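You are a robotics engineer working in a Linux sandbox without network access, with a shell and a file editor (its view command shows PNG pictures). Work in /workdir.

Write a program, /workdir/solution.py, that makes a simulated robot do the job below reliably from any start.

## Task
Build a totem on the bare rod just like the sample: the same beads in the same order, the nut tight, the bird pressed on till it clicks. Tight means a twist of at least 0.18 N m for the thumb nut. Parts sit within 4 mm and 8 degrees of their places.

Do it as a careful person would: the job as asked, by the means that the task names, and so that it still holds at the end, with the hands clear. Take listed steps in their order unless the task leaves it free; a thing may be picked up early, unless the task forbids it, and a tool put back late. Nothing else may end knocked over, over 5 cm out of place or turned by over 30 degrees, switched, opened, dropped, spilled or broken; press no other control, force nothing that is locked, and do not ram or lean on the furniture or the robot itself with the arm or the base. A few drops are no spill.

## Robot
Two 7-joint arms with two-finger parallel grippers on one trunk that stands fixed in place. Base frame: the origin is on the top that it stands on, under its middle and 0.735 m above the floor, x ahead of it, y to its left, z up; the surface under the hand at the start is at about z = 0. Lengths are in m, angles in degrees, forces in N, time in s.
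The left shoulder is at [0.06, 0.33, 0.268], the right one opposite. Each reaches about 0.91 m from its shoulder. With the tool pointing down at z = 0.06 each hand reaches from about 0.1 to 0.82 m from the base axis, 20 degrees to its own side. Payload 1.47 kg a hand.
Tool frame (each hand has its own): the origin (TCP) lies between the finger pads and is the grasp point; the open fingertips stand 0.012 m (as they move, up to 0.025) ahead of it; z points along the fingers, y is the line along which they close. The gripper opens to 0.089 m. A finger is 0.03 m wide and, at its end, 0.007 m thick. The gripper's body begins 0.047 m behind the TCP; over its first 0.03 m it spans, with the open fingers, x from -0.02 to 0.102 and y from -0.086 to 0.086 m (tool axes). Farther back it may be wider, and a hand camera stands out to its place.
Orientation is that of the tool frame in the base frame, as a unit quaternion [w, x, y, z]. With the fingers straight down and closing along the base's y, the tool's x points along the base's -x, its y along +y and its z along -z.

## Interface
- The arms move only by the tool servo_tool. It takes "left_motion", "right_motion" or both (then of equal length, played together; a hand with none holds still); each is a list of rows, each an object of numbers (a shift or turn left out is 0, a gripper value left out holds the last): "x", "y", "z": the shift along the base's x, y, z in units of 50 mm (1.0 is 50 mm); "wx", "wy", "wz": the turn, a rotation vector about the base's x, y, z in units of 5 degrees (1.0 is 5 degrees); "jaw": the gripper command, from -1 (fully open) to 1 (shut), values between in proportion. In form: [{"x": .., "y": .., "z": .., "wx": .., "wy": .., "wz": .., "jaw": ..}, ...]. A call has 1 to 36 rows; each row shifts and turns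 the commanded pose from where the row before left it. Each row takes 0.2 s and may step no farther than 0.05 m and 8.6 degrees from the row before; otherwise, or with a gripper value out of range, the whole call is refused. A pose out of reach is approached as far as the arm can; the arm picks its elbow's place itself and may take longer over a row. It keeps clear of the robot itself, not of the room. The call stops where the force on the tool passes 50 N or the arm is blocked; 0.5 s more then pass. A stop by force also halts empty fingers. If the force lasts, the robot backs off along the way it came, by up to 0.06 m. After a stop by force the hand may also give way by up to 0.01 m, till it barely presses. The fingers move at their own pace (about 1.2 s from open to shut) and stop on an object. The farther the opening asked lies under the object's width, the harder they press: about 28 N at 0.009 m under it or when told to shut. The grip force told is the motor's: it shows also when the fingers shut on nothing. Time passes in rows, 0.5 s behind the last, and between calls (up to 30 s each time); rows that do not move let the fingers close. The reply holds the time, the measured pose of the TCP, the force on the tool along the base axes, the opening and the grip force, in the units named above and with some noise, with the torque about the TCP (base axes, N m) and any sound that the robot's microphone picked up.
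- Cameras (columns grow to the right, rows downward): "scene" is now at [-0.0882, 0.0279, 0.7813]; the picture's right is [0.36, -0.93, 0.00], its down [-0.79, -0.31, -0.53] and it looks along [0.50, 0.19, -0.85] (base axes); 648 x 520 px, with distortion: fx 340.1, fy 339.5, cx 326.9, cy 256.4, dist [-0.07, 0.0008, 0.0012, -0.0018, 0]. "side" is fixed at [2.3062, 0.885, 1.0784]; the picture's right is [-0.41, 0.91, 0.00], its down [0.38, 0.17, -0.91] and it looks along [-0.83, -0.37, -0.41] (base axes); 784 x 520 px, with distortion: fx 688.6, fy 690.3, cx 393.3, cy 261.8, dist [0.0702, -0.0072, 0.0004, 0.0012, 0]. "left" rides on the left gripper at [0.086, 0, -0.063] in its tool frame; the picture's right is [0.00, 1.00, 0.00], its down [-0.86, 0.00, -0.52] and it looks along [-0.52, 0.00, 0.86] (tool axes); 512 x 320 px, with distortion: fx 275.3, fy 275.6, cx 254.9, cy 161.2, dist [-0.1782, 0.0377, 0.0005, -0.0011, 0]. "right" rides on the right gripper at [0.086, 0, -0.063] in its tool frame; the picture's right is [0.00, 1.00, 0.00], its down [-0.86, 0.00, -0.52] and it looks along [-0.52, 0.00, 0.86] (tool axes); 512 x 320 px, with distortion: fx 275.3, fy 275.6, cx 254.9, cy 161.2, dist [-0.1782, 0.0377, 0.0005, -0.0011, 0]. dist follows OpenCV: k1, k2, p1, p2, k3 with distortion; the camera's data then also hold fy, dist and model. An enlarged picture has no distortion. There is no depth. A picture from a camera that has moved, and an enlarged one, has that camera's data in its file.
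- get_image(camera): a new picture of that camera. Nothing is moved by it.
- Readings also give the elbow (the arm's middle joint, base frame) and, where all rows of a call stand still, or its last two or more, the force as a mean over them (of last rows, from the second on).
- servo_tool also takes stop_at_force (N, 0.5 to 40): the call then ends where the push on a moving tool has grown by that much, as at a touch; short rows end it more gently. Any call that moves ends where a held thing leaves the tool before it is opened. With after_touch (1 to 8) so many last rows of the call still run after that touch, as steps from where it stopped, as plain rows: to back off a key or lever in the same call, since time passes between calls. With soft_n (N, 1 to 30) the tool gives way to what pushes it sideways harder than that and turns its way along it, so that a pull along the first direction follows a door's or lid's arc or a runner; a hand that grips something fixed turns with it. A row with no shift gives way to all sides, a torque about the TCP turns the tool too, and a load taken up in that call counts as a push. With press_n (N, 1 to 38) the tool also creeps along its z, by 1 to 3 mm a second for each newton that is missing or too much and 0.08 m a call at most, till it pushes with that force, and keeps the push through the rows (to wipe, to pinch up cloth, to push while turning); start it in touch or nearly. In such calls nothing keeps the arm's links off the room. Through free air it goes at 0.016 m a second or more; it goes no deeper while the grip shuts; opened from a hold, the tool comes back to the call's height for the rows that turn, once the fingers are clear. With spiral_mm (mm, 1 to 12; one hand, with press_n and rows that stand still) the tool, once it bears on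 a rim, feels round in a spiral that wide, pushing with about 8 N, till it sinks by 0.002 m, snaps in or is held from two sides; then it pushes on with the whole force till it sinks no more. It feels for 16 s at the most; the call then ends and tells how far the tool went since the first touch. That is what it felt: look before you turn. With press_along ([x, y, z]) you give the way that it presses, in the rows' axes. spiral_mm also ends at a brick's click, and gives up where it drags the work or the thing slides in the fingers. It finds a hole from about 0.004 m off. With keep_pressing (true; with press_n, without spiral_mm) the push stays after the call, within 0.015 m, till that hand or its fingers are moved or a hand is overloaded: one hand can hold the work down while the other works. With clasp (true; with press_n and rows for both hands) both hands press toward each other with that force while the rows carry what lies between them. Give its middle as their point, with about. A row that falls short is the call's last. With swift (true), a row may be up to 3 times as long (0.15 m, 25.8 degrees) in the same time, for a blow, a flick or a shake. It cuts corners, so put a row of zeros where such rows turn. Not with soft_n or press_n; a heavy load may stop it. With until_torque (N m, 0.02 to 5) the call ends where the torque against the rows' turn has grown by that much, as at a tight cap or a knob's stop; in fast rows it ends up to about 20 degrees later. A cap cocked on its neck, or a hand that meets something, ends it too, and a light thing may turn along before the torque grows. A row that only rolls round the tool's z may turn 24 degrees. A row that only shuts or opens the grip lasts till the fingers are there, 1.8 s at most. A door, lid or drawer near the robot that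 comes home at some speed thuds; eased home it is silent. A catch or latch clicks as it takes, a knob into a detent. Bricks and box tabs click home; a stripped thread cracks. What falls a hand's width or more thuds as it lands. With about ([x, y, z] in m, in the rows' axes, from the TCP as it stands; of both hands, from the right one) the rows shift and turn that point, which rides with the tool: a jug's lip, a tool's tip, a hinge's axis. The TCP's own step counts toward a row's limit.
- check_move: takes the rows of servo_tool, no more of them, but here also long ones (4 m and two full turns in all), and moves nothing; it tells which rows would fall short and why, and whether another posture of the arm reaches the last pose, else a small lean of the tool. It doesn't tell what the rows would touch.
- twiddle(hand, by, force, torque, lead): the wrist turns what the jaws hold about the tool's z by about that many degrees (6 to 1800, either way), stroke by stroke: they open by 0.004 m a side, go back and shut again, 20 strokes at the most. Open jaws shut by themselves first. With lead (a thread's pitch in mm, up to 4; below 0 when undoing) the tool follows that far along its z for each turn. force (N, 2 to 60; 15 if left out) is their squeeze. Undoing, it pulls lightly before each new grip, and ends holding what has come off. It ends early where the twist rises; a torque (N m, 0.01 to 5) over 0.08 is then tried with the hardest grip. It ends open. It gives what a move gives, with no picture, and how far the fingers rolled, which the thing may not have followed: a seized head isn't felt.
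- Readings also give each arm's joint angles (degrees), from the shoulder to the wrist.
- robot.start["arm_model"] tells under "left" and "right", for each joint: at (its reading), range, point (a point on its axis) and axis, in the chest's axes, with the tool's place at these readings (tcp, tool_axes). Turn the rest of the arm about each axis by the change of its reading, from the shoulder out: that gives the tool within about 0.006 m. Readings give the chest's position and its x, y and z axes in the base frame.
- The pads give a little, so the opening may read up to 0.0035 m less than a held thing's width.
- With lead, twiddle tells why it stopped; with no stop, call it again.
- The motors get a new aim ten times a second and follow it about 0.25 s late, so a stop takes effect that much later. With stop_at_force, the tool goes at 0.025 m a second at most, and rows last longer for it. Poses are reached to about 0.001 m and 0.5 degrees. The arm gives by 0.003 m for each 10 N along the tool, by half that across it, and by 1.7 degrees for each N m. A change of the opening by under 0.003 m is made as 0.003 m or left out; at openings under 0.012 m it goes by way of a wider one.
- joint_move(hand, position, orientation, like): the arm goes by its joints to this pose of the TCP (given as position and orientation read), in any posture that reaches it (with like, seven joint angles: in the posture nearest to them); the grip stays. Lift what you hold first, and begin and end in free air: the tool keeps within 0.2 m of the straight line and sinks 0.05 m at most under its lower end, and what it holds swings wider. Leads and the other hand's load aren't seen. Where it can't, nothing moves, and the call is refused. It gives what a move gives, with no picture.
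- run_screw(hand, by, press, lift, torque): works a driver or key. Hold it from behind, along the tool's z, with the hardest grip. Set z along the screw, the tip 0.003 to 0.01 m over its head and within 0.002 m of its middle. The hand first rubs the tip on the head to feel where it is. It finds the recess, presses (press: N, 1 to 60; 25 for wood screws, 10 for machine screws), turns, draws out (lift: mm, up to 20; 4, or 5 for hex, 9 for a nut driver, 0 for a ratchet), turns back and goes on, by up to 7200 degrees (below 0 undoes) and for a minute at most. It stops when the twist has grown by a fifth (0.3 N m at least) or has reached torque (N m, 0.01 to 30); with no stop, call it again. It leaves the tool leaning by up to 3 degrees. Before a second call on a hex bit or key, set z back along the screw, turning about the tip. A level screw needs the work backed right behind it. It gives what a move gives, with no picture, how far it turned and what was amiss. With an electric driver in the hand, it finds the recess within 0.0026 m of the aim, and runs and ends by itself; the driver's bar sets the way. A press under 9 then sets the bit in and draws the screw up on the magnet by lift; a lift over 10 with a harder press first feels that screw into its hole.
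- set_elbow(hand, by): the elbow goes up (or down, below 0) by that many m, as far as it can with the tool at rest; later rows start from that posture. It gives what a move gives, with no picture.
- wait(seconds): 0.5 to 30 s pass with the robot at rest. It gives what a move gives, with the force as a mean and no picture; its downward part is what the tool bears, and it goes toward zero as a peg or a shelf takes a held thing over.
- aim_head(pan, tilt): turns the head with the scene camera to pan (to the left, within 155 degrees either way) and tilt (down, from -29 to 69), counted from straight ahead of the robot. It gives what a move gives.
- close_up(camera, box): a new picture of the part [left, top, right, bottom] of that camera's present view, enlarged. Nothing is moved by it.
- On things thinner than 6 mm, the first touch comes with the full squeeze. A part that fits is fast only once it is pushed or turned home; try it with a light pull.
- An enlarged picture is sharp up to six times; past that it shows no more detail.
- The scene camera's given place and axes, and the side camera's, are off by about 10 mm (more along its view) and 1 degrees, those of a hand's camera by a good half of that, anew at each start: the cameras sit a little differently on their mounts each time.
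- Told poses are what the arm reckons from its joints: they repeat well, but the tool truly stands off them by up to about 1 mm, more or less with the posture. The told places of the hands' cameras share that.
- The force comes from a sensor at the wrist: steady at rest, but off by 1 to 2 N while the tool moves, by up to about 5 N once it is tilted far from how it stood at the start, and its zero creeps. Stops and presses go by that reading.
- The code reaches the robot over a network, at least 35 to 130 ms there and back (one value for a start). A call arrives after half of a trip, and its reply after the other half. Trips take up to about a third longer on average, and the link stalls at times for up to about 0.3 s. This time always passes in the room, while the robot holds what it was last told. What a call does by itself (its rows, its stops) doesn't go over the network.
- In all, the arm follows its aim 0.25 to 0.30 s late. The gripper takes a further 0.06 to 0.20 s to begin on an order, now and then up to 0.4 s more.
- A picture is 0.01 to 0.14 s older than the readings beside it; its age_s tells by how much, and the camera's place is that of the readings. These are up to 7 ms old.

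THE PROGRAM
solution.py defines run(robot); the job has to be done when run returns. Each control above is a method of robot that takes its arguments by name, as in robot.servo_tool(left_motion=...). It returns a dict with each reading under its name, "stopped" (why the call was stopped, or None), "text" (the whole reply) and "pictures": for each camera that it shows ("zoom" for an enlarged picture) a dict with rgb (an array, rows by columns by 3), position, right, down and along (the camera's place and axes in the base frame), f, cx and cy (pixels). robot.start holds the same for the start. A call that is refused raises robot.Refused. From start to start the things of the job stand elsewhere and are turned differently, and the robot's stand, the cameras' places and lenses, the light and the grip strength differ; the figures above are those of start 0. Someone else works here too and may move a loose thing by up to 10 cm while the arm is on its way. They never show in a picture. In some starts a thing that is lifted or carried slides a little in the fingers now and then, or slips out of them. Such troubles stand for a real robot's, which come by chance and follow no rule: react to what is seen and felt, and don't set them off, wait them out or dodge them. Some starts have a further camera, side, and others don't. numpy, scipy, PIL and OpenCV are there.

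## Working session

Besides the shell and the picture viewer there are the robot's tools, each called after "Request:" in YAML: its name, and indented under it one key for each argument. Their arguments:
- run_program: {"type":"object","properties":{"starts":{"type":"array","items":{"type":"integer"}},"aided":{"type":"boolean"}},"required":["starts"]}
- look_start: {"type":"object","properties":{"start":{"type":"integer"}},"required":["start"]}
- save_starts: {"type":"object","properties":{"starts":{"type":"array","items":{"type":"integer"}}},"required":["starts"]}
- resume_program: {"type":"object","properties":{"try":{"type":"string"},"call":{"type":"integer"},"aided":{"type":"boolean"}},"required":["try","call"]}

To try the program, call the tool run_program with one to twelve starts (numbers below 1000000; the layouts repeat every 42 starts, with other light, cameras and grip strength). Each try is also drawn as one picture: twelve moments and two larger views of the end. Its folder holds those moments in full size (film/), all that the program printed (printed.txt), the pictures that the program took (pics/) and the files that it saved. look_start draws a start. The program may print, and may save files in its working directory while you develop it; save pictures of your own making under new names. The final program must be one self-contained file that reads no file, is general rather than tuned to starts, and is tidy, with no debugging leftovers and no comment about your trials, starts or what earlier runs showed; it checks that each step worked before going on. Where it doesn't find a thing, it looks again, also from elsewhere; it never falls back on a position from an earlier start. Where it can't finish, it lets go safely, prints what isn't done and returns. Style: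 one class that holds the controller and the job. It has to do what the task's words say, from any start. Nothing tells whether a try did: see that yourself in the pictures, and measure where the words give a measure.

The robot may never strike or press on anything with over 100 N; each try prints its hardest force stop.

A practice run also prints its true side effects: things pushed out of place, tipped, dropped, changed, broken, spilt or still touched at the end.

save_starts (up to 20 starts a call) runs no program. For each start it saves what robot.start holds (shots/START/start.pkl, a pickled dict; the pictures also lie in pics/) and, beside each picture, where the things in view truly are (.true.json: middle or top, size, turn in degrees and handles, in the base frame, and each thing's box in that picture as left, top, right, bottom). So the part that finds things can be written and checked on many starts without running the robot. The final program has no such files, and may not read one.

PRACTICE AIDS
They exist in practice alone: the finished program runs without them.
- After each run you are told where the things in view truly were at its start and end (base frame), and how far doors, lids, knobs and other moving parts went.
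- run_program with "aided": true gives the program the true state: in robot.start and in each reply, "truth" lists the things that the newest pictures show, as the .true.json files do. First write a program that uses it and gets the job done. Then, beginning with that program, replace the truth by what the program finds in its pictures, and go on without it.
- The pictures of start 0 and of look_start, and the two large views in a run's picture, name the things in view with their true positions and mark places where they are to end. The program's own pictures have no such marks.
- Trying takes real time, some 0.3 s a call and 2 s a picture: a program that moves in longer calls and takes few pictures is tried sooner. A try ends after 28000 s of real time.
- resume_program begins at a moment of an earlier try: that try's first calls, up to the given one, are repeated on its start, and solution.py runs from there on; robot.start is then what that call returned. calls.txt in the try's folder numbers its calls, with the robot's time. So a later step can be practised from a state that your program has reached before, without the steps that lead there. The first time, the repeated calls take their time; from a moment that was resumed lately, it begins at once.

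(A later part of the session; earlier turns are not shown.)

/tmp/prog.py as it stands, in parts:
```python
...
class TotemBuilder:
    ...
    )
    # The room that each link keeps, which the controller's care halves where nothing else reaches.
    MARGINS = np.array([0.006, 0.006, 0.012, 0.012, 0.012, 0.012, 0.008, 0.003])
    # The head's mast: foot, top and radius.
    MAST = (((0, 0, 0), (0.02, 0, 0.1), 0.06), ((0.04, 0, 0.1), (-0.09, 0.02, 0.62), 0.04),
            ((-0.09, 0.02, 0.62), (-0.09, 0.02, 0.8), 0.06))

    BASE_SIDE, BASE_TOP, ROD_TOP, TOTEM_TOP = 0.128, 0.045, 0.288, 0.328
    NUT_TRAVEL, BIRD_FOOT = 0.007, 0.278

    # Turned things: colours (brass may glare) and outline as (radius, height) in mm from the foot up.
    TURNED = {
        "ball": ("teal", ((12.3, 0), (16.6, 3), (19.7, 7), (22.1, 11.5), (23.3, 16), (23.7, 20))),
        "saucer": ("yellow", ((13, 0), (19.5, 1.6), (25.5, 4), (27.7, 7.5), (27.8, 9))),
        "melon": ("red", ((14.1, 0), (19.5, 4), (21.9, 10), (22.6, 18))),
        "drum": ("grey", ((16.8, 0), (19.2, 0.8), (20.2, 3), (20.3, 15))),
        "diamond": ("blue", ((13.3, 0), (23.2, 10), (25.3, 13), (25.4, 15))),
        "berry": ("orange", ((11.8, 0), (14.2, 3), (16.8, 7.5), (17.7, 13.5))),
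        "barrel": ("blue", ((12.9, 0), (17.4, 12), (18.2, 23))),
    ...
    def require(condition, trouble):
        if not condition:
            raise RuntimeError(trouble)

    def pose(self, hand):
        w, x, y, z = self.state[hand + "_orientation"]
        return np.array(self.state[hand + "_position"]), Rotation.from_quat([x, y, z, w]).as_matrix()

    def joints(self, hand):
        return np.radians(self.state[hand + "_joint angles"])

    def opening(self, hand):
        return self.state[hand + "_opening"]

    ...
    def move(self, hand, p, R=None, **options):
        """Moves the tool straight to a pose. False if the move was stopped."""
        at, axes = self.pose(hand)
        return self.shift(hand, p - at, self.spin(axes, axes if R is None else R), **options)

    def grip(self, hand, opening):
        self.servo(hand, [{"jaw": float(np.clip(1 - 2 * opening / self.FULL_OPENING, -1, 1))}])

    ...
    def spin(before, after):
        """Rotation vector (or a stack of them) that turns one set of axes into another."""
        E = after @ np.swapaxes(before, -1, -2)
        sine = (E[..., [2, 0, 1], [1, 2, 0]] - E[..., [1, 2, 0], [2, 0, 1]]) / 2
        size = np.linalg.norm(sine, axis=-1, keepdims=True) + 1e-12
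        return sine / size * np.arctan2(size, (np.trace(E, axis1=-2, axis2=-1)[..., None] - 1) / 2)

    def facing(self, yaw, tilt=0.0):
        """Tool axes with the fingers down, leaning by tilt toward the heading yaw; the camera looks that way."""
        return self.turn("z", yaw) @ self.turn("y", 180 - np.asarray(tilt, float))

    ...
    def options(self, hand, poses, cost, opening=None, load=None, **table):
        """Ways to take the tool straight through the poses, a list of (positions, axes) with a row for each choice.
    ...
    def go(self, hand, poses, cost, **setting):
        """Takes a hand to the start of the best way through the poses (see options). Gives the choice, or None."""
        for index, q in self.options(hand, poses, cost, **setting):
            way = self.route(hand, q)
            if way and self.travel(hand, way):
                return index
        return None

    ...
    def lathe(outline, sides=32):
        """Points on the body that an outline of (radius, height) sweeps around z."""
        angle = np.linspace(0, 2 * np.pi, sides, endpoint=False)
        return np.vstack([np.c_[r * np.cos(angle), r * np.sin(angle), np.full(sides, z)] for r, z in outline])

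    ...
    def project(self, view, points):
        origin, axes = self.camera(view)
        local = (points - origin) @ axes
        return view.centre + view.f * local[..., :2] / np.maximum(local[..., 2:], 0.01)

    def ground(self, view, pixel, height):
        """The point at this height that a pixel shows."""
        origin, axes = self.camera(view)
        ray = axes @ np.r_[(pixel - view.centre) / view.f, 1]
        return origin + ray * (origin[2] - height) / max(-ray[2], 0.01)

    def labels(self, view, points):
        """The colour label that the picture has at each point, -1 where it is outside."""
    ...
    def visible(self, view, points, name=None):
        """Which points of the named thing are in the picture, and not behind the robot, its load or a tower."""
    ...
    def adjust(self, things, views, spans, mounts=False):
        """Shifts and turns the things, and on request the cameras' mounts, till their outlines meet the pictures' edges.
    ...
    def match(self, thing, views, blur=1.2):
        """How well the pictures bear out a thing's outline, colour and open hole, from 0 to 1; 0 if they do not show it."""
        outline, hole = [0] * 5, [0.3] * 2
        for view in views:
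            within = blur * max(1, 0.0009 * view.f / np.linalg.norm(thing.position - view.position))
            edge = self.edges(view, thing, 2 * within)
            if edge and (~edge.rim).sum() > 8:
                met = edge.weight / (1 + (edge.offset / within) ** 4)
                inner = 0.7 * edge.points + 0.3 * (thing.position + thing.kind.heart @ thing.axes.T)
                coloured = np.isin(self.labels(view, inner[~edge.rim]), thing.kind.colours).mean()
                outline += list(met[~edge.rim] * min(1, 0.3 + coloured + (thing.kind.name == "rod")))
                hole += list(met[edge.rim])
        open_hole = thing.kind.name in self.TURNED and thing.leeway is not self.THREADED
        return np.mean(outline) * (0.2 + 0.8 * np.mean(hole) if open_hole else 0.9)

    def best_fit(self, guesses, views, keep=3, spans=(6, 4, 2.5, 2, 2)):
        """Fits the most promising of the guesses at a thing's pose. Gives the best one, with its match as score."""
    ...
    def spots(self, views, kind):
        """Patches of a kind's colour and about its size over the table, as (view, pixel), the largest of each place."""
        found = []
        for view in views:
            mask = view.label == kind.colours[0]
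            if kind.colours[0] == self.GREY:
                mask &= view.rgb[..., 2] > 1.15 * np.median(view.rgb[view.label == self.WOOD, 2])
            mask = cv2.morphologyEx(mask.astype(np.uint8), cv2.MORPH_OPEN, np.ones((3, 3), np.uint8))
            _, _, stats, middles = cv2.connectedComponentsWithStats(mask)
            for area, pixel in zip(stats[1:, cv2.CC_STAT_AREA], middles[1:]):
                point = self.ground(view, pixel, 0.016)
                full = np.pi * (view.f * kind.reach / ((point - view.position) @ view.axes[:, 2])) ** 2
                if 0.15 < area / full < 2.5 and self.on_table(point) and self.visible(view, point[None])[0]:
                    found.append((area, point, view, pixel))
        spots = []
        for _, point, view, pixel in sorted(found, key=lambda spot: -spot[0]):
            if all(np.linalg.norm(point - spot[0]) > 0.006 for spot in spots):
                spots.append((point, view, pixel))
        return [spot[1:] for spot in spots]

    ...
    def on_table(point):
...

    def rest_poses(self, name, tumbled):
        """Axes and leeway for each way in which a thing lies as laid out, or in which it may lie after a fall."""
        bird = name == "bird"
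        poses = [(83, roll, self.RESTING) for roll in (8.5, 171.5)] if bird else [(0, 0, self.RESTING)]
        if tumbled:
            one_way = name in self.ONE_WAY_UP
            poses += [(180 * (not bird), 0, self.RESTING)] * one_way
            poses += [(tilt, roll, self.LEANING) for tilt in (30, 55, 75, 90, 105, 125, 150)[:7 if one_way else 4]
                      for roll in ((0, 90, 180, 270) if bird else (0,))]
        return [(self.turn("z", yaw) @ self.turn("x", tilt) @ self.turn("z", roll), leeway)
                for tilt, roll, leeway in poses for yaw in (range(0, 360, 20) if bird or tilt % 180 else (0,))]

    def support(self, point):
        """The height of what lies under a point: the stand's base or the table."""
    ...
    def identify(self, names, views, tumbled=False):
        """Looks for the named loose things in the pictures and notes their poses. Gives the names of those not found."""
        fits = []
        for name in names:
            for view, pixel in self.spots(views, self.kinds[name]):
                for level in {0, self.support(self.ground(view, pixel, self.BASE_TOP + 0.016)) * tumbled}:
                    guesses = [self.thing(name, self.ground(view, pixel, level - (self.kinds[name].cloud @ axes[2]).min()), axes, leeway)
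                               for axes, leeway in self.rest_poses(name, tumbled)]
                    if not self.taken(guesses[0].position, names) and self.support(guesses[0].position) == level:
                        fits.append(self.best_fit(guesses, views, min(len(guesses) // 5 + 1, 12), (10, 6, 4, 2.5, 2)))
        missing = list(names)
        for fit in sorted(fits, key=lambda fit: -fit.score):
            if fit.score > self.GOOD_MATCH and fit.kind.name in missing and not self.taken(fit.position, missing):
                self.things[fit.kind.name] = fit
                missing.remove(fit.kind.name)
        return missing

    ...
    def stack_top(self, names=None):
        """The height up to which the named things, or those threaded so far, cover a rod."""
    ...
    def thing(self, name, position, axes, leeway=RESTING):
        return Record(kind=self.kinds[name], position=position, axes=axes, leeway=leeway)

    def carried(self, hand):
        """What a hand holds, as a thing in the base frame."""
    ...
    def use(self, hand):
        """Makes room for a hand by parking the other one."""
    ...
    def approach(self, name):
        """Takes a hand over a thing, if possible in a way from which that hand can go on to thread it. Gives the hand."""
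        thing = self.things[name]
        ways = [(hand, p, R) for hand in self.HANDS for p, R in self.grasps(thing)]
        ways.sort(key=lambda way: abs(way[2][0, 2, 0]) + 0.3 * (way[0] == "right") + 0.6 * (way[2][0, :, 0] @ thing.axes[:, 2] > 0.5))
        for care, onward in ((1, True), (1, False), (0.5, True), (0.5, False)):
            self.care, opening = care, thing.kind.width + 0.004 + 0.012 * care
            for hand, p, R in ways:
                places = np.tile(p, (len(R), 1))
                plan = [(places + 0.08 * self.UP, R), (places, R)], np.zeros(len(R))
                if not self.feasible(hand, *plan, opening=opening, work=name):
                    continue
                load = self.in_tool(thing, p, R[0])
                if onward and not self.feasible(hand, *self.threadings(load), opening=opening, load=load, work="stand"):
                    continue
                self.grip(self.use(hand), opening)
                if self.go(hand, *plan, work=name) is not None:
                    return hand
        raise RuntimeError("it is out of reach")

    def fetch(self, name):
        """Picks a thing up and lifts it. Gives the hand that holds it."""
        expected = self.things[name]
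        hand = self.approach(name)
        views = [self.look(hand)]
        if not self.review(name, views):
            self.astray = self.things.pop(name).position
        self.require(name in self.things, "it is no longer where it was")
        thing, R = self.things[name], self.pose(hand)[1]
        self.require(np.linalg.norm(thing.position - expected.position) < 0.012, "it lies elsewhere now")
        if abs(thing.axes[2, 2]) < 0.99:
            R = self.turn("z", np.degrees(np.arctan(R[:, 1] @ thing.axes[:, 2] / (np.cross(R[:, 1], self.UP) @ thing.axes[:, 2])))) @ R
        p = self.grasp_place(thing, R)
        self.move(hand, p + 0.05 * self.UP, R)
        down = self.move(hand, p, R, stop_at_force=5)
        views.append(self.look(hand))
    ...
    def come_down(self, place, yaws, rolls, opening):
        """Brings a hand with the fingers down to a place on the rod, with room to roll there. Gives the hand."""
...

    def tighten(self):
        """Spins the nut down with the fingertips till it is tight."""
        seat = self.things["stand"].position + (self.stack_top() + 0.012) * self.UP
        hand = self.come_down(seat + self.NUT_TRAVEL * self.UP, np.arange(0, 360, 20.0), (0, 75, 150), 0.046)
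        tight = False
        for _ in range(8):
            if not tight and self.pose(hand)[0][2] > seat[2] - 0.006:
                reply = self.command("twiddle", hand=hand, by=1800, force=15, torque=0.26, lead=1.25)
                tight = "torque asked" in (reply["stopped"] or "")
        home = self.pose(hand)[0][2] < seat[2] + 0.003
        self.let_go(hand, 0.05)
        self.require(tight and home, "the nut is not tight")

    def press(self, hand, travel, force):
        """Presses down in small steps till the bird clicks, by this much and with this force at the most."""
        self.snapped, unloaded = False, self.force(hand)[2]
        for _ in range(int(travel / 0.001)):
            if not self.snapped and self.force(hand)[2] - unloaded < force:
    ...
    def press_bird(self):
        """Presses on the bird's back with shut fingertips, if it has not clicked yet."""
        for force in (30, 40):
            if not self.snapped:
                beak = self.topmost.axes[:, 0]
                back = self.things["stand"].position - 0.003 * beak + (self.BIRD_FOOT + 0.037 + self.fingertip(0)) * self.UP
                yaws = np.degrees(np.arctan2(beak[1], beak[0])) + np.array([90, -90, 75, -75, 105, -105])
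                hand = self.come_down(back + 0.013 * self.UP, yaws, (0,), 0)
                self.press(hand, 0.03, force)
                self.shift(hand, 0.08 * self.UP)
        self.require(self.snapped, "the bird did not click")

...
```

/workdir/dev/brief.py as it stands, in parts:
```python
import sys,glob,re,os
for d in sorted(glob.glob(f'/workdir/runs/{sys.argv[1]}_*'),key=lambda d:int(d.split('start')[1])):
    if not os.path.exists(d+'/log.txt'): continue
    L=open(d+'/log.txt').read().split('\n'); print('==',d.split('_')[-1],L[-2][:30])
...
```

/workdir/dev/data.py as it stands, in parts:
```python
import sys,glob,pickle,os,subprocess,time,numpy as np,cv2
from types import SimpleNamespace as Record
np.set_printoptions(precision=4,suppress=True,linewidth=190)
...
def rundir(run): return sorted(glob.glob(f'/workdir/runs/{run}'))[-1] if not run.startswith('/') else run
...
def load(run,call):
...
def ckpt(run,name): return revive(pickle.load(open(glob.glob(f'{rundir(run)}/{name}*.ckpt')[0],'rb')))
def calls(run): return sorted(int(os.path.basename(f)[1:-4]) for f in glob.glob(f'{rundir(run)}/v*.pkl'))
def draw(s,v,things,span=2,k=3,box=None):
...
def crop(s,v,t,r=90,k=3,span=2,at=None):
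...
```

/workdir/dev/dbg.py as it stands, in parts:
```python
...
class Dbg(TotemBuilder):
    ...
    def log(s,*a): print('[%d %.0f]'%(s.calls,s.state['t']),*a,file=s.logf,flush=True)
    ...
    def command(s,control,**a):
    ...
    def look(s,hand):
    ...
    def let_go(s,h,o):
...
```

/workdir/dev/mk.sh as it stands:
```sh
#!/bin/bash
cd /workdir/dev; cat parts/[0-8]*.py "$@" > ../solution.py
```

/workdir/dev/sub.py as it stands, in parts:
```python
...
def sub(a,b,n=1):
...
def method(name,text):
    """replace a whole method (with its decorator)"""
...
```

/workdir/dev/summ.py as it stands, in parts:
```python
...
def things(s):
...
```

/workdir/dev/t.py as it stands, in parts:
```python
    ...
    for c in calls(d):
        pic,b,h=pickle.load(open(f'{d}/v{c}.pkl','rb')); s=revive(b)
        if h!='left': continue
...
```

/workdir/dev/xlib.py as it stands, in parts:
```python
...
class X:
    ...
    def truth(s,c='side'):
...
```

View /workdir/runs/038_start49/film.png

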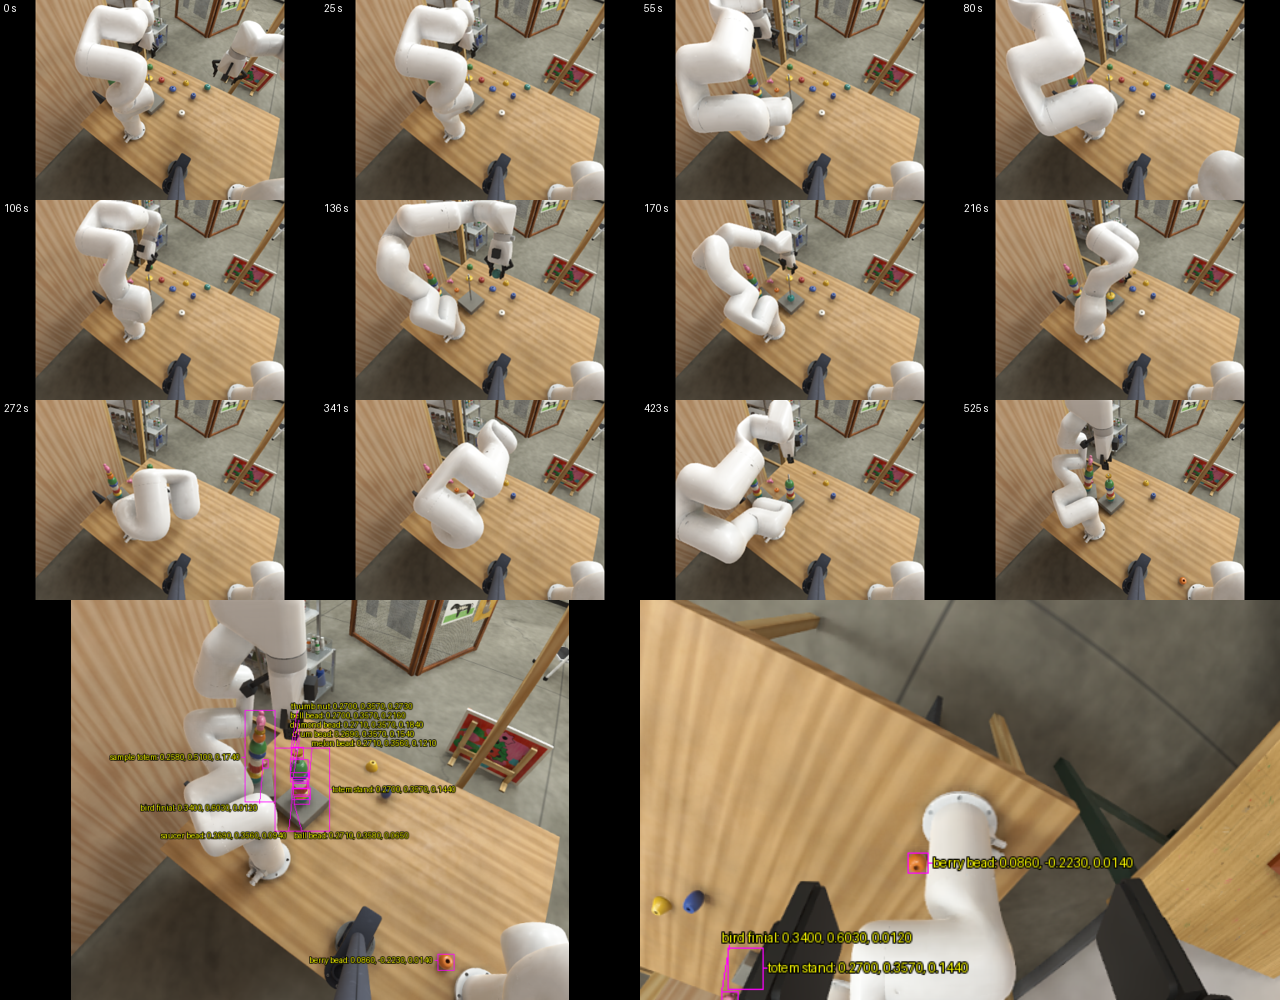

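```bash
cd /workdir/dev; cat > moved.py <<'E'
"""largest true shift/turn/tilt of the things that must stay put, over all logged pictures of a run"""
from data import *
for d in sorted(glob.glob(f'/workdir/runs/{sys.argv[1]}_*'),key=lambda d:int(d.split('start')[1])):
    first={}; worst={}; last={}
    for c in calls(d):
        b=pickle.load(open(f'{d}/v{c}.pkl','rb'))[1]
        for n,t in b['truth'].items():
            last[n]=t
            if n in('sample','stand','barrel','cone'):
                f=first.setdefault(n,t); e=(1000*np.linalg.norm(np.subtract(t['centre'],f['centre'])),abs((t['yaw']-f['yaw']+180)%360-180),t['tilt'])
                worst[n]=np.maximum(worst.get(n,0),e)
    leant=sum('leant' in l for l in open(d+'/log.txt'))
    print(d.split('_')[-1],' '.join('%s %.0f/%.0f/%.0f'%(n,*w) for n,w in worst.items()),'leant',leant,'berry',last.get('berry',{}).get('centre'))
E
python3 moved.py 037; python3 moved.py 034; grep -l "leant" ../runs/*/log.txt; sed -n 96,105p ../runs/037_start49/log.txt | cut -c1-190
cat > /tmp/a.py <<'E'
from data import *
for n in (5,14,44,46,48,53,54,55):
    run=f'037_start{n}'; s=ckpt(run,'*_tighten'); s.care=1
    p=s.things['stand'].position+[0,0,s.stack_top()+.019]; yaws=np.arange(0,360,20.); P=np.tile(p,(18,1))
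    poses=[(P+.06*s.UP,s.facing(yaws))]+[(P,s.facing(yaws-r)) for r in (0,75,150)]
    i,q=next(s.options('left',poses,0*yaws,opening=.046,work='stand'))
    e=ckpt(run,'*_bird'); R=e.pose('left')[1]
    print(n,'planned',np.degrees(q).round(),'after',np.degrees(e.joints('left')).round(),'net roll %.0f'%((yaws[i]-np.degrees(np.arctan2(-R[0,1],R[1,1])))%360),[l.split("'fingers rolled: ")[1][:22] for l in open(rundir(run)+'/log.txt') if 'twidd' in l])
E
PYTHONPATH=.:$PYTHONPATH python3 /tmp/a.py
```

```text
start1 stand 0/0/0 sample 0/0/0 barrel 0/0/0 cone 0/0/0 leant 0 berry [0.252, 0.481, 0.014]
start5 stand 1/0/0 sample 0/0/0 barrel 0/0/0 cone 0/0/0 leant 0 berry [0.462, 0.167, 0.246]
start14 stand 0/0/0 barrel 0/0/0 sample 0/0/0 cone 0/0/0 leant 0 berry [0.426, 0.195, 0.246]
start44 stand 1/0/0 sample 0/0/0 cone 0/0/0 barrel 0/0/0 leant 0 berry [0.473, 0.162, 0.246]
start46 stand 0/0/0 cone 0/0/0 sample 0/0/0 barrel 0/0/0 leant 0 berry [0.406, 0.183, 0.246]
start48 stand 0/0/0 sample 0/0/0 barrel 0/0/0 cone 0/0/0 leant 0 berry [0.477, 0.301, 0.246]
start49 stand 1/0/0 barrel 0/0/0 sample 0/0/0 cone 0/0/0 leant 0 berry [0.27, 0.356, 0.247]
start50 stand 1/0/0 sample 0/0/0 cone 0/0/0 barrel 0/0/0 leant 0 berry [0.512, 0.181, 0.247]
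start52 stand 0/0/0 sample 0/0/0 barrel 0/0/0 cone 0/0/0 leant 0 berry [0.46, 0.173, 0.247]
start53 stand 1/0/0 sample 0/0/0 cone 0/0/0 barrel 0/0/0 leant 0 berry [0.422, 0.145, 0.246]
start54 stand 1/0/0 sample 0/0/0 cone 0/0/0 barrel 0/0/0 leant 0 berry [0.462, 0.176, 0.246]
start55 stand 0/0/0 barrel 0/0/0 sample 0/0/0 cone 0/0/0 leant 0 berry [0.471, 0.388, 0.246]
start0 stand 0/0/0 barrel 0/0/0 cone 0/0/0 sample 0/0/0 leant 0 berry [0.339, 0.159, 0.246]
start1 stand 0/0/0 sample 0/0/0 barrel 0/0/0 cone 0/0/0 leant 0 berry [0.252, 0.481, 0.014]
start5 stand 0/0/0 sample 0/0/0 barrel 0/0/0 cone 0/0/0 leant 0 berry [0.427, 0.317, 0.014]
start17 stand 0/1/0 barrel 0/0/0 cone 0/0/0 sample 0/0/0 leant 0 berry [0.339, 0.075, 0.246]
start22 stand 0/1/0 barrel 0/0/0 sample 0/0/0 cone 0/0/0 leant 0 berry [0.376, 0.19, 0.246]
start24 stand 3/2/0 barrel 0/0/0 cone 0/0/0 sample 0/0/0 leant 0 berry [0.306, 0.145, 0.246]
start29 stand 2/1/0 barrel 0/0/0 cone 0/0/0 sample 0/0/0 leant 0 berry [0.422, 0.142, 0.246]
start31 stand 3/0/0 sample 0/0/0 barrel 0/0/0 cone 0/0/0 leant 0 berry [0.466, 0.267, 0.246]
../runs/038_start49/log.txt
[284 421] ==== CKPT berry cpu 47
[288 428] approach berry left tilt 0 cpu 1
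[297 436]   load 297 0.84 slide 0.2 turn 0.2 o 0.0353 16.9 err [ 0.5  1.  -0.1] tilt 0
[297 436] ==== CKPT thread cpu 49
[303 442]   load 303 0.86 slide 1.0 turn 7.3 o 0.0348 15.5 err [-0.3  1.   1.3] tilt 9
[307 446]   load 307 0.88 slide 0.3 turn 1.3 o 0.0348 16.3 err [0.4 1.2 0.2] tilt 2
[307 446]   tip 305 0.65 [-0.1 -0.3 -1.4] lean 2 err [-0.4 -0.4 -1.5] REL(tool) [-1.6  0.5  1.8]
[311 454]   let go, above seat 5 lean 2 F [ 0.8  0.4 -0.4]
[314 456]   on_rod berry 314 True 0.74 [-0.  -0.1  0. ]
[314 456] ==== CKPT nut cpu 50
5 planned [ 19.  -8.   3. 106.   0.  83.  42.] after [  19.   -9.    3.  104.    0.   84. -114.] net roll 155 ["1100.0', 'strokes: 7']", "900.0', 'strokes: 6']\n", "146.0', 'strokes: 3', "]
14 planned [  0. -18.  17. 114.   5.  83.  15.] after [ 13. -17.   6. 112.   2.  84. -20.] net roll 39 ["1054.0', 'strokes: 7']", "910.0', 'strokes: 6']\n", "273.0', 'strokes: 4', "]
44 planned [ 50.  -7. -26. 103.  -3.  83.   5.] after [ 12.  -6.   9. 102.   1.  84.  -2.] net roll 3 ["1060.0', 'strokes: 7']", "900.0', 'strokes: 6']\n", "236.0', 'strokes: 4', "]
46 planned [  0. -21.  18. 116.   6.  84.  97.] after [ 23. -20.   1. 115.  -0.  85. -77.] net roll 180 ["1153.0', 'strokes: 7']", "910.0', 'strokes: 6']\n", "120.0', 'strokes: 3', "]
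48 planned [ 27. -12. -20. 109.  -4.  83.   8.] after [  6. -12.  -1. 108.  -1.  84. -40.] net roll 45 ["1070.0', 'strokes: 7']", "890.0', 'strokes: 6']\n", "205.0', 'strokes: 4', "]
53 planned [ 56. -15. -25. 111.  -6.  83.  13.] after [  92.  -26.  -50.  108.  -20.   88. -138.] net roll 164 ["1120.0', 'strokes: 7']", "900.0', 'strokes: 6']\n", "141.0', 'strokes: 4', "]
54 planned [ 10.  -9.  10. 106.   2.  83.  20.] after [  8.  -9.  11. 105.   2.  85.  23.] net roll 357 ["1070.0', 'strokes: 7']", "910.0', 'strokes: 6']\n", "209.0', 'strokes: 4', "]
55 planned [ 14. -13. -19. 110.  -4.  83.  76.] after [  5. -12. -12. 107.  -2.  85. -86.] net roll 161 ["1126.0', 'strokes: 7']", "910.0', 'strokes: 6']\n", "109.0', 'strokes: 3', "]
```

```bash
cd /workdir/dev; ls ../runs/037_start54/*tighten*; cat > r_x.py <<'E'
import glob
def run(robot):
    s=Dbg(robot,resume=glob.glob('/workdir/runs/037_start54/*_tighten.ckpt')[0]); s.care=1
    v=s.look('left'); print({k:t['centre'] for k,t in s.truth.items()})
    seat = s.things["stand"].position + (s.stack_top() + 0.012) * s.UP
    hand = s.come_down(seat + s.NUT_TRAVEL * s.UP, np.arange(0, 360, 20.0), (0, 75, 150), 0.046)
    R0=s.pose(hand)[1]
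    def show(t,r): print(t,s.state['t'],s.state[hand+'_position'],s.state[hand+'_joint angles'],round(np.degrees(s.spin(R0,s.pose(hand)[1]))[2]),s.opening(hand),[l for l in r['text'].split('\n') if l.startswith(('fingers','strokes','stopped'))])
    for k in range(30):
        r=s.command("twiddle", hand=hand, by=120, force=15, torque=0.26, lead=1.25); show(k,r)
        if r['stopped']: break
        s.move(hand,s.pose(hand)[0],R0)
    s.let_go(hand,.05)
E
./mk.sh dbg.py r_x.py
```

```text
../runs/037_start54/307_tighten.ckpt
```

Request:
resume_program:
  try: "037_start54"
  call: 307
  aided: true

```text
start 54: the program ran to its end; ended at 679 s after 43 calls; force stops 0; side effects: none; picture: runs/039_start54/film.png
truly, at the start (base frame, m): totem stand middle [0.462, 0.175, 0.144], turned -139.0 degrees; ball bead middle [0.364, -0.178, 0.02], turned -121.0 degrees; saucer bead middle [0.638, 0.333, 0.009], turned -121.0 degrees; melon bead middle [0.66, 0.121, 0.018], turned -158.0 degrees; drum bead middle [0.347, 0.095, 0.015], turned -139.0 degrees; diamond bead middle [0.495, 0.355, 0.015], turned -150.0 degrees; bell bead middle [0.723, 0.199, 0.017], turned -29.0 degrees; berry bead middle [0.578, 0.29, 0.014], turned -35.0 degrees; thumb nut middle [0.388, 0.281, 0.007], turned 144.0 degrees; bird finial middle [0.487, -0.112, 0.012], turned -67.0 degrees; sample totem middle [0.32, 0.411, 0.163], turned 74.0 degrees; cone bead middle [0.495, -0.014, 0.016], turned 45.0 degrees; barrel bead middle [0.361, -0.021, 0.023], turned 45.0 degrees
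truly, at the end (base frame, m): totem stand middle [0.462, 0.176, 0.144], turned -139.0 degrees; ball bead middle [0.462, 0.177, 0.065], turned -41.0 degrees; saucer bead middle [0.461, 0.175, 0.094], turned -103.0 degrees; melon bead middle [0.461, 0.176, 0.121], turned -77.0 degrees; drum bead middle [0.461, 0.176, 0.154], turned -136.0 degrees; diamond bead middle [0.462, 0.176, 0.184], turned 134.0 degrees; bell bead middle [0.463, 0.176, 0.216], turned 52.0 degrees; berry bead middle [0.462, 0.176, 0.246], turned -42.0 degrees; thumb nut middle [0.462, 0.176, 0.267], turned 30.0 degrees; bird finial middle [0.487, -0.112, 0.012], turned -67.0 degrees; cone bead middle [0.495, -0.014, 0.016], turned 45.0 degrees; barrel bead middle [0.361, -0.021, 0.023], turned 45.0 degrees; sample totem middle [0.32, 0.411, 0.163], turned 74.0 degrees
0 456.0 [0.4614, 0.1753, 0.2912] [19.2, -9.2, 1.7, 116.4, 0.2, 73.1, -99.1] -120 0.0417 ['fingers rolled: 120.0', 'strokes: 2']
1 467.9 [0.4613, 0.1755, 0.2907] [18.9, -9.5, 2.0, 116.8, 0.3, 72.6, -99.4] -120 0.0444 ['fingers rolled: 120.0', 'strokes: 2']
2 480.0 [0.4618, 0.1748, 0.2904] [18.6, -9.3, 2.4, 116.7, 0.4, 72.6, -99.1] -120 0.0444 ['fingers rolled: 120.0', 'strokes: 2']
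3 491.6 [0.4612, 0.1751, 0.2901] [18.4, -9.4, 2.5, 116.9, 0.4, 72.5, -99.4] -120 0.0417 ['fingers rolled: 120.0', 'strokes: 2']
4 503.4 [0.4615, 0.1755, 0.2899] [18.2, -9.4, 2.7, 116.9, 0.4, 72.4, -99.3] -120 0.0444 ['fingers rolled: 120.0', 'strokes: 2']
5 515.3 [0.4614, 0.1753, 0.2896] [18.1, -9.4, 2.7, 117.0, 0.5, 72.4, -99.6] -120 0.0444 ['fingers rolled: 120.0', 'strokes: 2']
6 527.4 [0.4615, 0.1755, 0.2894] [17.9, -9.2, 2.9, 116.8, 0.5, 72.6, -99.4] -120 0.0417 ['fingers rolled: 120.0', 'strokes: 2']
7 539.0 [0.4612, 0.1754, 0.2888] [17.9, -9.4, 3.0, 117.1, 0.5, 72.2, -99.6] -120 0.0444 ['fingers rolled: 120.0', 'strokes: 2']
8 551.2 [0.4613, 0.1756, 0.2884] [17.7, -9.2, 3.2, 116.9, 0.5, 72.5, -99.4] -120 0.0444 ['fingers rolled: 120.0', 'strokes: 2']
9 563.2 [0.4611, 0.1752, 0.2879] [17.7, -9.4, 3.2, 117.3, 0.4, 72.0, -99.1] -120 0.0417 ['fingers rolled: 120.0', 'strokes: 2']
10 575.1 [0.4614, 0.1757, 0.2875] [17.6, -9.4, 3.2, 117.3, 0.4, 72.0, -99.6] -120 0.0444 ['fingers rolled: 120.0', 'strokes: 2']
11 586.9 [0.4615, 0.1754, 0.2871] [17.8, -9.5, 3.0, 117.5, 0.8, 71.7, -99.7] -120 0.0444 ['fingers rolled: 120.0', 'strokes: 2']
12 598.8 [0.4612, 0.1753, 0.2864] [17.6, -9.3, 3.2, 117.3, 0.7, 72.1, -99.8] -120 0.0417 ['fingers rolled: 120.0', 'strokes: 2']
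13 610.9 [0.4614, 0.1757, 0.2868] [17.4, -9.1, 3.5, 117.1, 0.4, 72.3, -99.5] -120 0.0444 ['fingers rolled: 120.0', 'strokes: 2']
14 622.9 [0.4612, 0.175, 0.2859] [17.5, -9.5, 3.4, 117.6, 0.4, 71.7, -99.0] -120 0.0444 ['fingers rolled: 120.0', 'strokes: 2']
15 634.8 [0.4612, 0.1755, 0.2855] [17.5, -9.3, 3.3, 117.6, 0.7, 71.7, -99.7] -120 0.0417 ['fingers rolled: 120.0', 'strokes: 2']
16 646.8 [0.4612, 0.1754, 0.2853] [17.4, -9.3, 3.3, 117.5, 0.7, 71.8, -99.9] -120 0.0444 ['fingers rolled: 120.0', 'strokes: 2']
17 659.0 [0.4615, 0.1756, 0.2846] [17.3, -9.2, 3.5, 117.4, 0.5, 71.8, -99.3] -120 0.0444 ['fingers rolled: 120.0', 'strokes: 2']
18 677.0 [0.4612, 0.1754, 0.2841] [9.5, -9.7, 10.7, 118.0, 1.9, 71.2, 10.4] -9 0.0417 ['fingers rolled: 27.0', 'strokes: 2', 'stopped: the twist at the wrist rose to the torque asked for']
```

```bash
cd /workdir/dev; cat > /tmp/g.py <<'E'
from sub import *
method('come_down','''    def come_down(self, place, yaws, roll, opening):
        """Brings a hand with the fingers down to a place on the rod, with room to roll clockwise there. Gives the hand."""
        p = np.tile(place, (len(yaws), 1))
        poses = [(p + 0.06 * self.UP, self.facing(yaws))] + [(p, self.facing(yaws - roll * share)) for share in (0, 0.5, 1)]
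        for care, hand in product((1, 0.5), self.HANDS):
            self.care = care
            self.grip(self.use(hand), opening)
            if self.go(hand, poses, 0 * yaws, work="stand") is not None:
                self.move(hand, place, stop_at_force=4)
                return hand
        raise RuntimeError("no hand reaches the top of the rod")
''')
method('tighten','''    def tighten(self):
        """Spins the nut down with the fingertips till it is tight.

        The elbow swings as the wrist rolls, so the hand rolls back after each stroke and stays in the room planned for it.
        """
        seat = self.things["stand"].position + (self.stack_top() + 0.012) * self.UP
        hand = self.come_down(seat + self.NUT_TRAVEL * self.UP, np.arange(0, 360, 20.0), self.STROKE, 0.046)
        axes, tight = self.pose(hand)[1], False
        for _ in range(50):
            if not tight and self.pose(hand)[0][2] > seat[2] - 0.006:
                self.move(hand, self.pose(hand)[0], axes)
                reply = self.command("twiddle", hand=hand, by=self.STROKE, force=15, torque=0.26, lead=1.25)
                tight = "torque asked" in (reply["stopped"] or "")
        home = self.pose(hand)[0][2] < seat[2] + 0.003
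        self.let_go(hand, 0.05)
        self.require(tight and home, "the nut is not tight")
''')
sub('''yaws, (0,), 0)''','''yaws, 0, 0)''')
sub('''    NUT_TRAVEL, BIRD_FOOT = 0.007, 0.278
''','''    NUT_TRAVEL, BIRD_FOOT = 0.007, 0.278
    STROKE = 100
''')
sub('''from types import''','''from itertools import product
from types import''')
sub('''        raise RuntimeError("it is out of reach")''','''        self.astray = self.things.pop(name).position
        raise RuntimeError("it is out of reach")''')
E
PYTHONPATH=.:$PYTHONPATH python3 /tmp/g.py; cat > /tmp/a.py <<'E'
from data import *
ims=[]
for c in (339,360):
    s,v=load('037_start53',c); s.care=1
    t=ckpt('037_start53','*_bird').things['bird']; t.position=np.array([0.5665,-0.497,0.022]) if c==339 else np.array([.4608,-.0821,.0219])
    im=draw(s,v,[t],k=1); u=s.project(v,t.position); cv2.circle(im,tuple(u.astype(int).tolist()),22,(0,255,0),1); ims.append(im); print(c,u,v.position)
a=np.hstack(ims); ims=[]
for run,c in (('037_start50',157),('037_start50',63),('037_start44',78),('037_start44',73)):
    s,v=load(run,c); t=s.carried(v.hand); s.adjust([t],[v],(6,4,2.5,2)); print(run,c,s.match(t,[v]))
    ims.append(cv2.resize(crop(s,v,t,r=110,k=2),(307,307)))
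cv2.imwrite('/tmp/m.png',np.vstack([a,np.hstack(ims)])[:,:,::-1])
E
PYTHONPATH=.:$PYTHONPATH python3 /tmp/a.py; sed -n '/CKPT bird/,$p' ../runs/037_start53/log.txt | cut -c1-150 | head -20
```

```text
339 [  4.9196 273.5981] [ 0.3012 -0.0856  0.3263]
360 [401.4993 248.3083] [0.3291 0.2182 0.4701]
037_start50 157 0.20582955030282704
037_start50 63 0.37455122796460905
037_start44 78 0.27201390752906457
037_start44 73 0.33904668642412933
[334 648] ==== CKPT bird cpu 46
[334 648] ==== CKPT search cpu 46
[337 651]   on_rod bird 337 False 0.00 [0. 0. 0.]
[339 653]   on_rod bird 339 False 0.00 [0. 0. 0.]
[339 653] FOUND bird (array([ 0.5665, -0.497 ,  0.022 ]), array([-0.7636, -0.1067,  0.6368]), np.float64(0.62), 'err [ 109.5 -411.    10. ] tilt 84')
[345 672] approach bird right tilt 15 cpu 1
[346 672]   confirm bird 346 False 0.03 err [ 107.9 -414.3   10. ] tilt 84
[346 672] TROUBLE it is no longer where it was
[346 672] ==== CKPT search cpu 54
[354 684]   on_rod bird 354 False 0.00 [0. 0. 0.]
[356 686]   on_rod bird 356 False 0.00 [0. 0. 0.]
[360 692]   on_rod bird 360 False 0.04 [1.2 0.1 1.3]
[360 692] FOUND bird (array([ 0.4608, -0.0821,  0.0219]), array([-0.4284,  0.7723,  0.4691]), np.float64(0.41), 'err [3.8 3.9 9.9] tilt 84')
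[360 692] ==== CKPT search cpu 65
[363 705]   on_rod bird 363 False 0.00 [0. 0. 0.]
[366 711]   on_rod bird 366 False 0.00 [0. 0. 0.]
[366 711] FOUND bird (array([ 0.4555, -0.0863,  0.0128]), array([-0.6532,  0.7424,  0.1491]), np.float64(0.7), 'err [-1.5 -0.3  0.8] tilt 84')
[366 711] ==== CKPT search cpu 70
[368 716]   on_rod bird 368 False 0.00 [0. 0. 0.]
[370 717]   on_rod bird 370 False 0.00 [0. 0. 0.]
```

View /tmp/m.png

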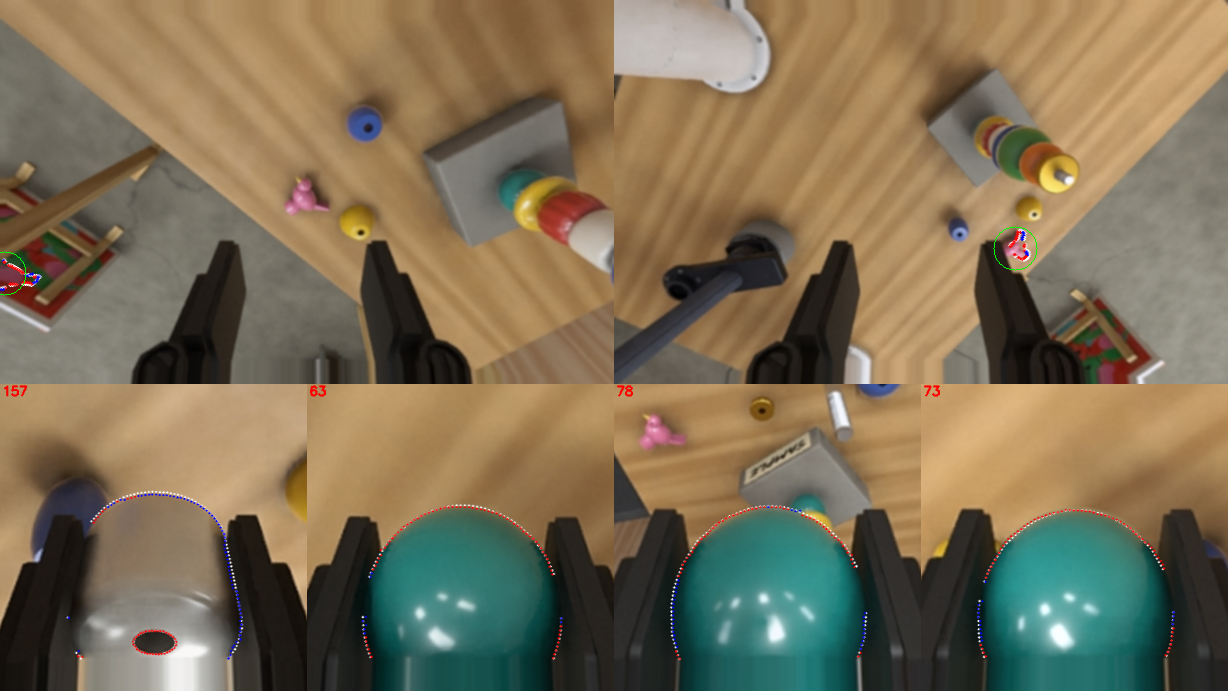

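```bash
cd /workdir/dev; cat > /tmp/g.py <<'E'
from sub import *
sub('''        open_hole = thing.kind.name in self.TURNED and thing.leeway is not self.THREADED
        return np.mean(outline) * (0.2 + 0.8 * np.mean(hole) if open_hole else 0.9)
''','''        outline, hole = np.mean(outline), np.mean(hole)
        if thing.kind.name not in self.TURNED or thing.leeway is self.THREADED:
            return 0.9 * outline
        # Between the fingers, the hole may be outside the picture and the flanks in shadow.
        if np.linalg.norm(thing.position - views[-1].position) < 0.135:
            return (2 * outline + hole) / 3
        return outline * (0.2 + 0.8 * hole)
''')
sub('''                if 0.15 < area / full < 2.5 and self.on_table(point) and self.visible(view, point[None])[0]:
                    found.append((area, point, view, pixel))
''','''                if 0.15 < area / full < 2.5 and self.visible(view, point[None])[0] and self.lies_on_table(view, pixel):
                    found.append((area, point, view, pixel))
''')
sub('''    def rest_poses(''','''    def lies_on_table(self, view, pixel):
        """Whether what a pixel shows has the table's wood around it, or the stand's base under it."""
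        point = self.ground(view, pixel, 0.016)
        ring = point + self.lathe([(0.04, -0.016), (0.055, -0.016)])
        around = self.labels(view, ring)[self.visible(view, ring)]
        on_base = self.support(self.ground(view, pixel, self.BASE_TOP + 0.016)) > 0
        return on_base or self.on_table(point) and (around == self.WOOD).sum() > 0.3 * len(around)

    def rest_poses(''')
sub('''                        fits.append(self.best_fit(guesses, views, min(len(guesses) // 5 + 1, 12), (10, 6, 4, 2.5, 2)))
        missing = list(names)
        for fit in sorted(fits, key=lambda fit: -fit.score):
''','''                        self.best_fit(guesses, views, min(len(guesses) // 5 + 1, 12), (10, 6, 4, 2.5, 2))
                        fits += [guess for guess in guesses if guess.score]
        missing = list(names)
        for fit in sorted(fits, key=lambda fit: 0.1 * (fit.leeway is self.LEANING) + 0.1 * (fit.axes[2, 2] < -0.9) - fit.score):
''')
sub('''position=position, axes=axes, leeway=leeway)''','''position=position, axes=axes, leeway=leeway, score=0)''')
E
PYTHONPATH=.:$PYTHONPATH python3 /tmp/g.py; cat > /tmp/a.py <<'E'
from data import *
import collections
P=collections.defaultdict(list); N=collections.defaultdict(list)
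for d in sorted(glob.glob('/workdir/runs/037_*'))[:9]:
    prev=None
    for c in calls(d):
        pic,b,h=pickle.load(open(f'{d}/v{c}.pkl','rb'))
        if b['held'][h] is not None:
            s,v=load(d,c); was=s.carried(h)
            now=s.best_fit([s.thing(was.kind.name,was.position-dr*s.UP,was.axes,s.SLIDING) for dr in np.arange(0,.02,.003)],[v])
            P[was.kind.name].append(now.score); prev=b['held'][h]
        elif prev is not None:
            s,v=load(d,c); s.held[h]=prev; prev.kind=s.kinds[prev.kind.name]; was=s.carried(h)
            now=s.best_fit([s.thing(was.kind.name,was.position-dr*s.UP,was.axes,s.SLIDING) for dr in np.arange(0,.02,.003)],[v])
            N[was.kind.name].append(now.score); prev=None
for k in P: print(k,len(P[k]),np.percentile(P[k],[0,10,50]).round(2),'empty',np.percentile(N[k] or [0],[50,100]).round(2))
s,v=load('037_start53',339); s.care=1; v0=load('037_start53',337)[1]
print(s.identify(['bird'],[v0,v],True),s.things['bird'].position,s.things['bird'].score)
for run,cs in (('037_start52',(317,319)),('037_start52',(342,344)),('037_start52',(362,364)),('037_start52',(379,381)),('037_start55',(315,317)),('037_start52',(314,)),('037_start52',(376,))):
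    cs=[c for c in calls(run) if c<=cs[-1]][-len(cs):]
    s,v=load(run,cs[-1]); V=[load(run,c)[1] for c in cs]; s.things.pop('nut',0); m=s.identify(['nut'],V,True); t=s.things.get('nut')
    print(run,cs,m or (t.position-s.truth['nut']['centre'],t.axes[:,2],round(t.score,2),s.truth['nut']['tilt']))
E
PYTHONPATH=.:$PYTHONPATH python3 /tmp/a.py
```

```text
ball 29 [0.51 0.66 0.86] empty [0.13 0.19]
saucer 33 [0.67 0.73 0.8 ] empty [0.15 0.2 ]
melon 27 [0.66 0.73 0.84] empty [0.11 0.17]
drum 28 [0.46 0.64 0.72] empty [0.21 0.33]
diamond 24 [0.63 0.78 0.89] empty [0.12 0.25]
bell 24 [0.72 0.78 0.85] empty [0.15 0.26]
berry 28 [0.83 0.88 0.91] empty [0.1  0.17]
nut 23 [0.58 0.69 0.74] empty [0.07 0.29]
bird 17 [0.61 0.62 0.65] empty [0.11 0.14]
[] [ 0.4554 -0.0866  0.0128] 0.6154714236245896
037_start52 [317, 319] (array([-0.0008, -0.0007, -0.    ]), array([ 0., -0.,  1.]), np.float64(0.75), 0)
037_start52 [341, 344] (array([ 0.0003,  0.    , -0.    ]), array([ 0., -0.,  1.]), np.float64(0.8), 0)
037_start52 [362, 364] (array([ 0.0002,  0.0009, -0.    ]), array([ 0., -0.,  1.]), np.float64(0.73), 0)
037_start52 [379, 381] (array([-0.0002,  0.001 , -0.    ]), array([0., 0., 1.]), np.float64(0.74), 0)
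037_start55 [315, 317] (array([-0.001 ,  0.0002, -0.    ]), array([0., 0., 1.]), np.float64(0.77), 0)
037_start52 [314] (array([-0.0017, -0.0004, -0.    ]), array([-0.,  0.,  1.]), np.float64(0.74), 0)
037_start52 [376] (array([ 0.    ,  0.0002, -0.    ]), array([-0.,  0.,  1.]), np.float64(0.55), 0)
```

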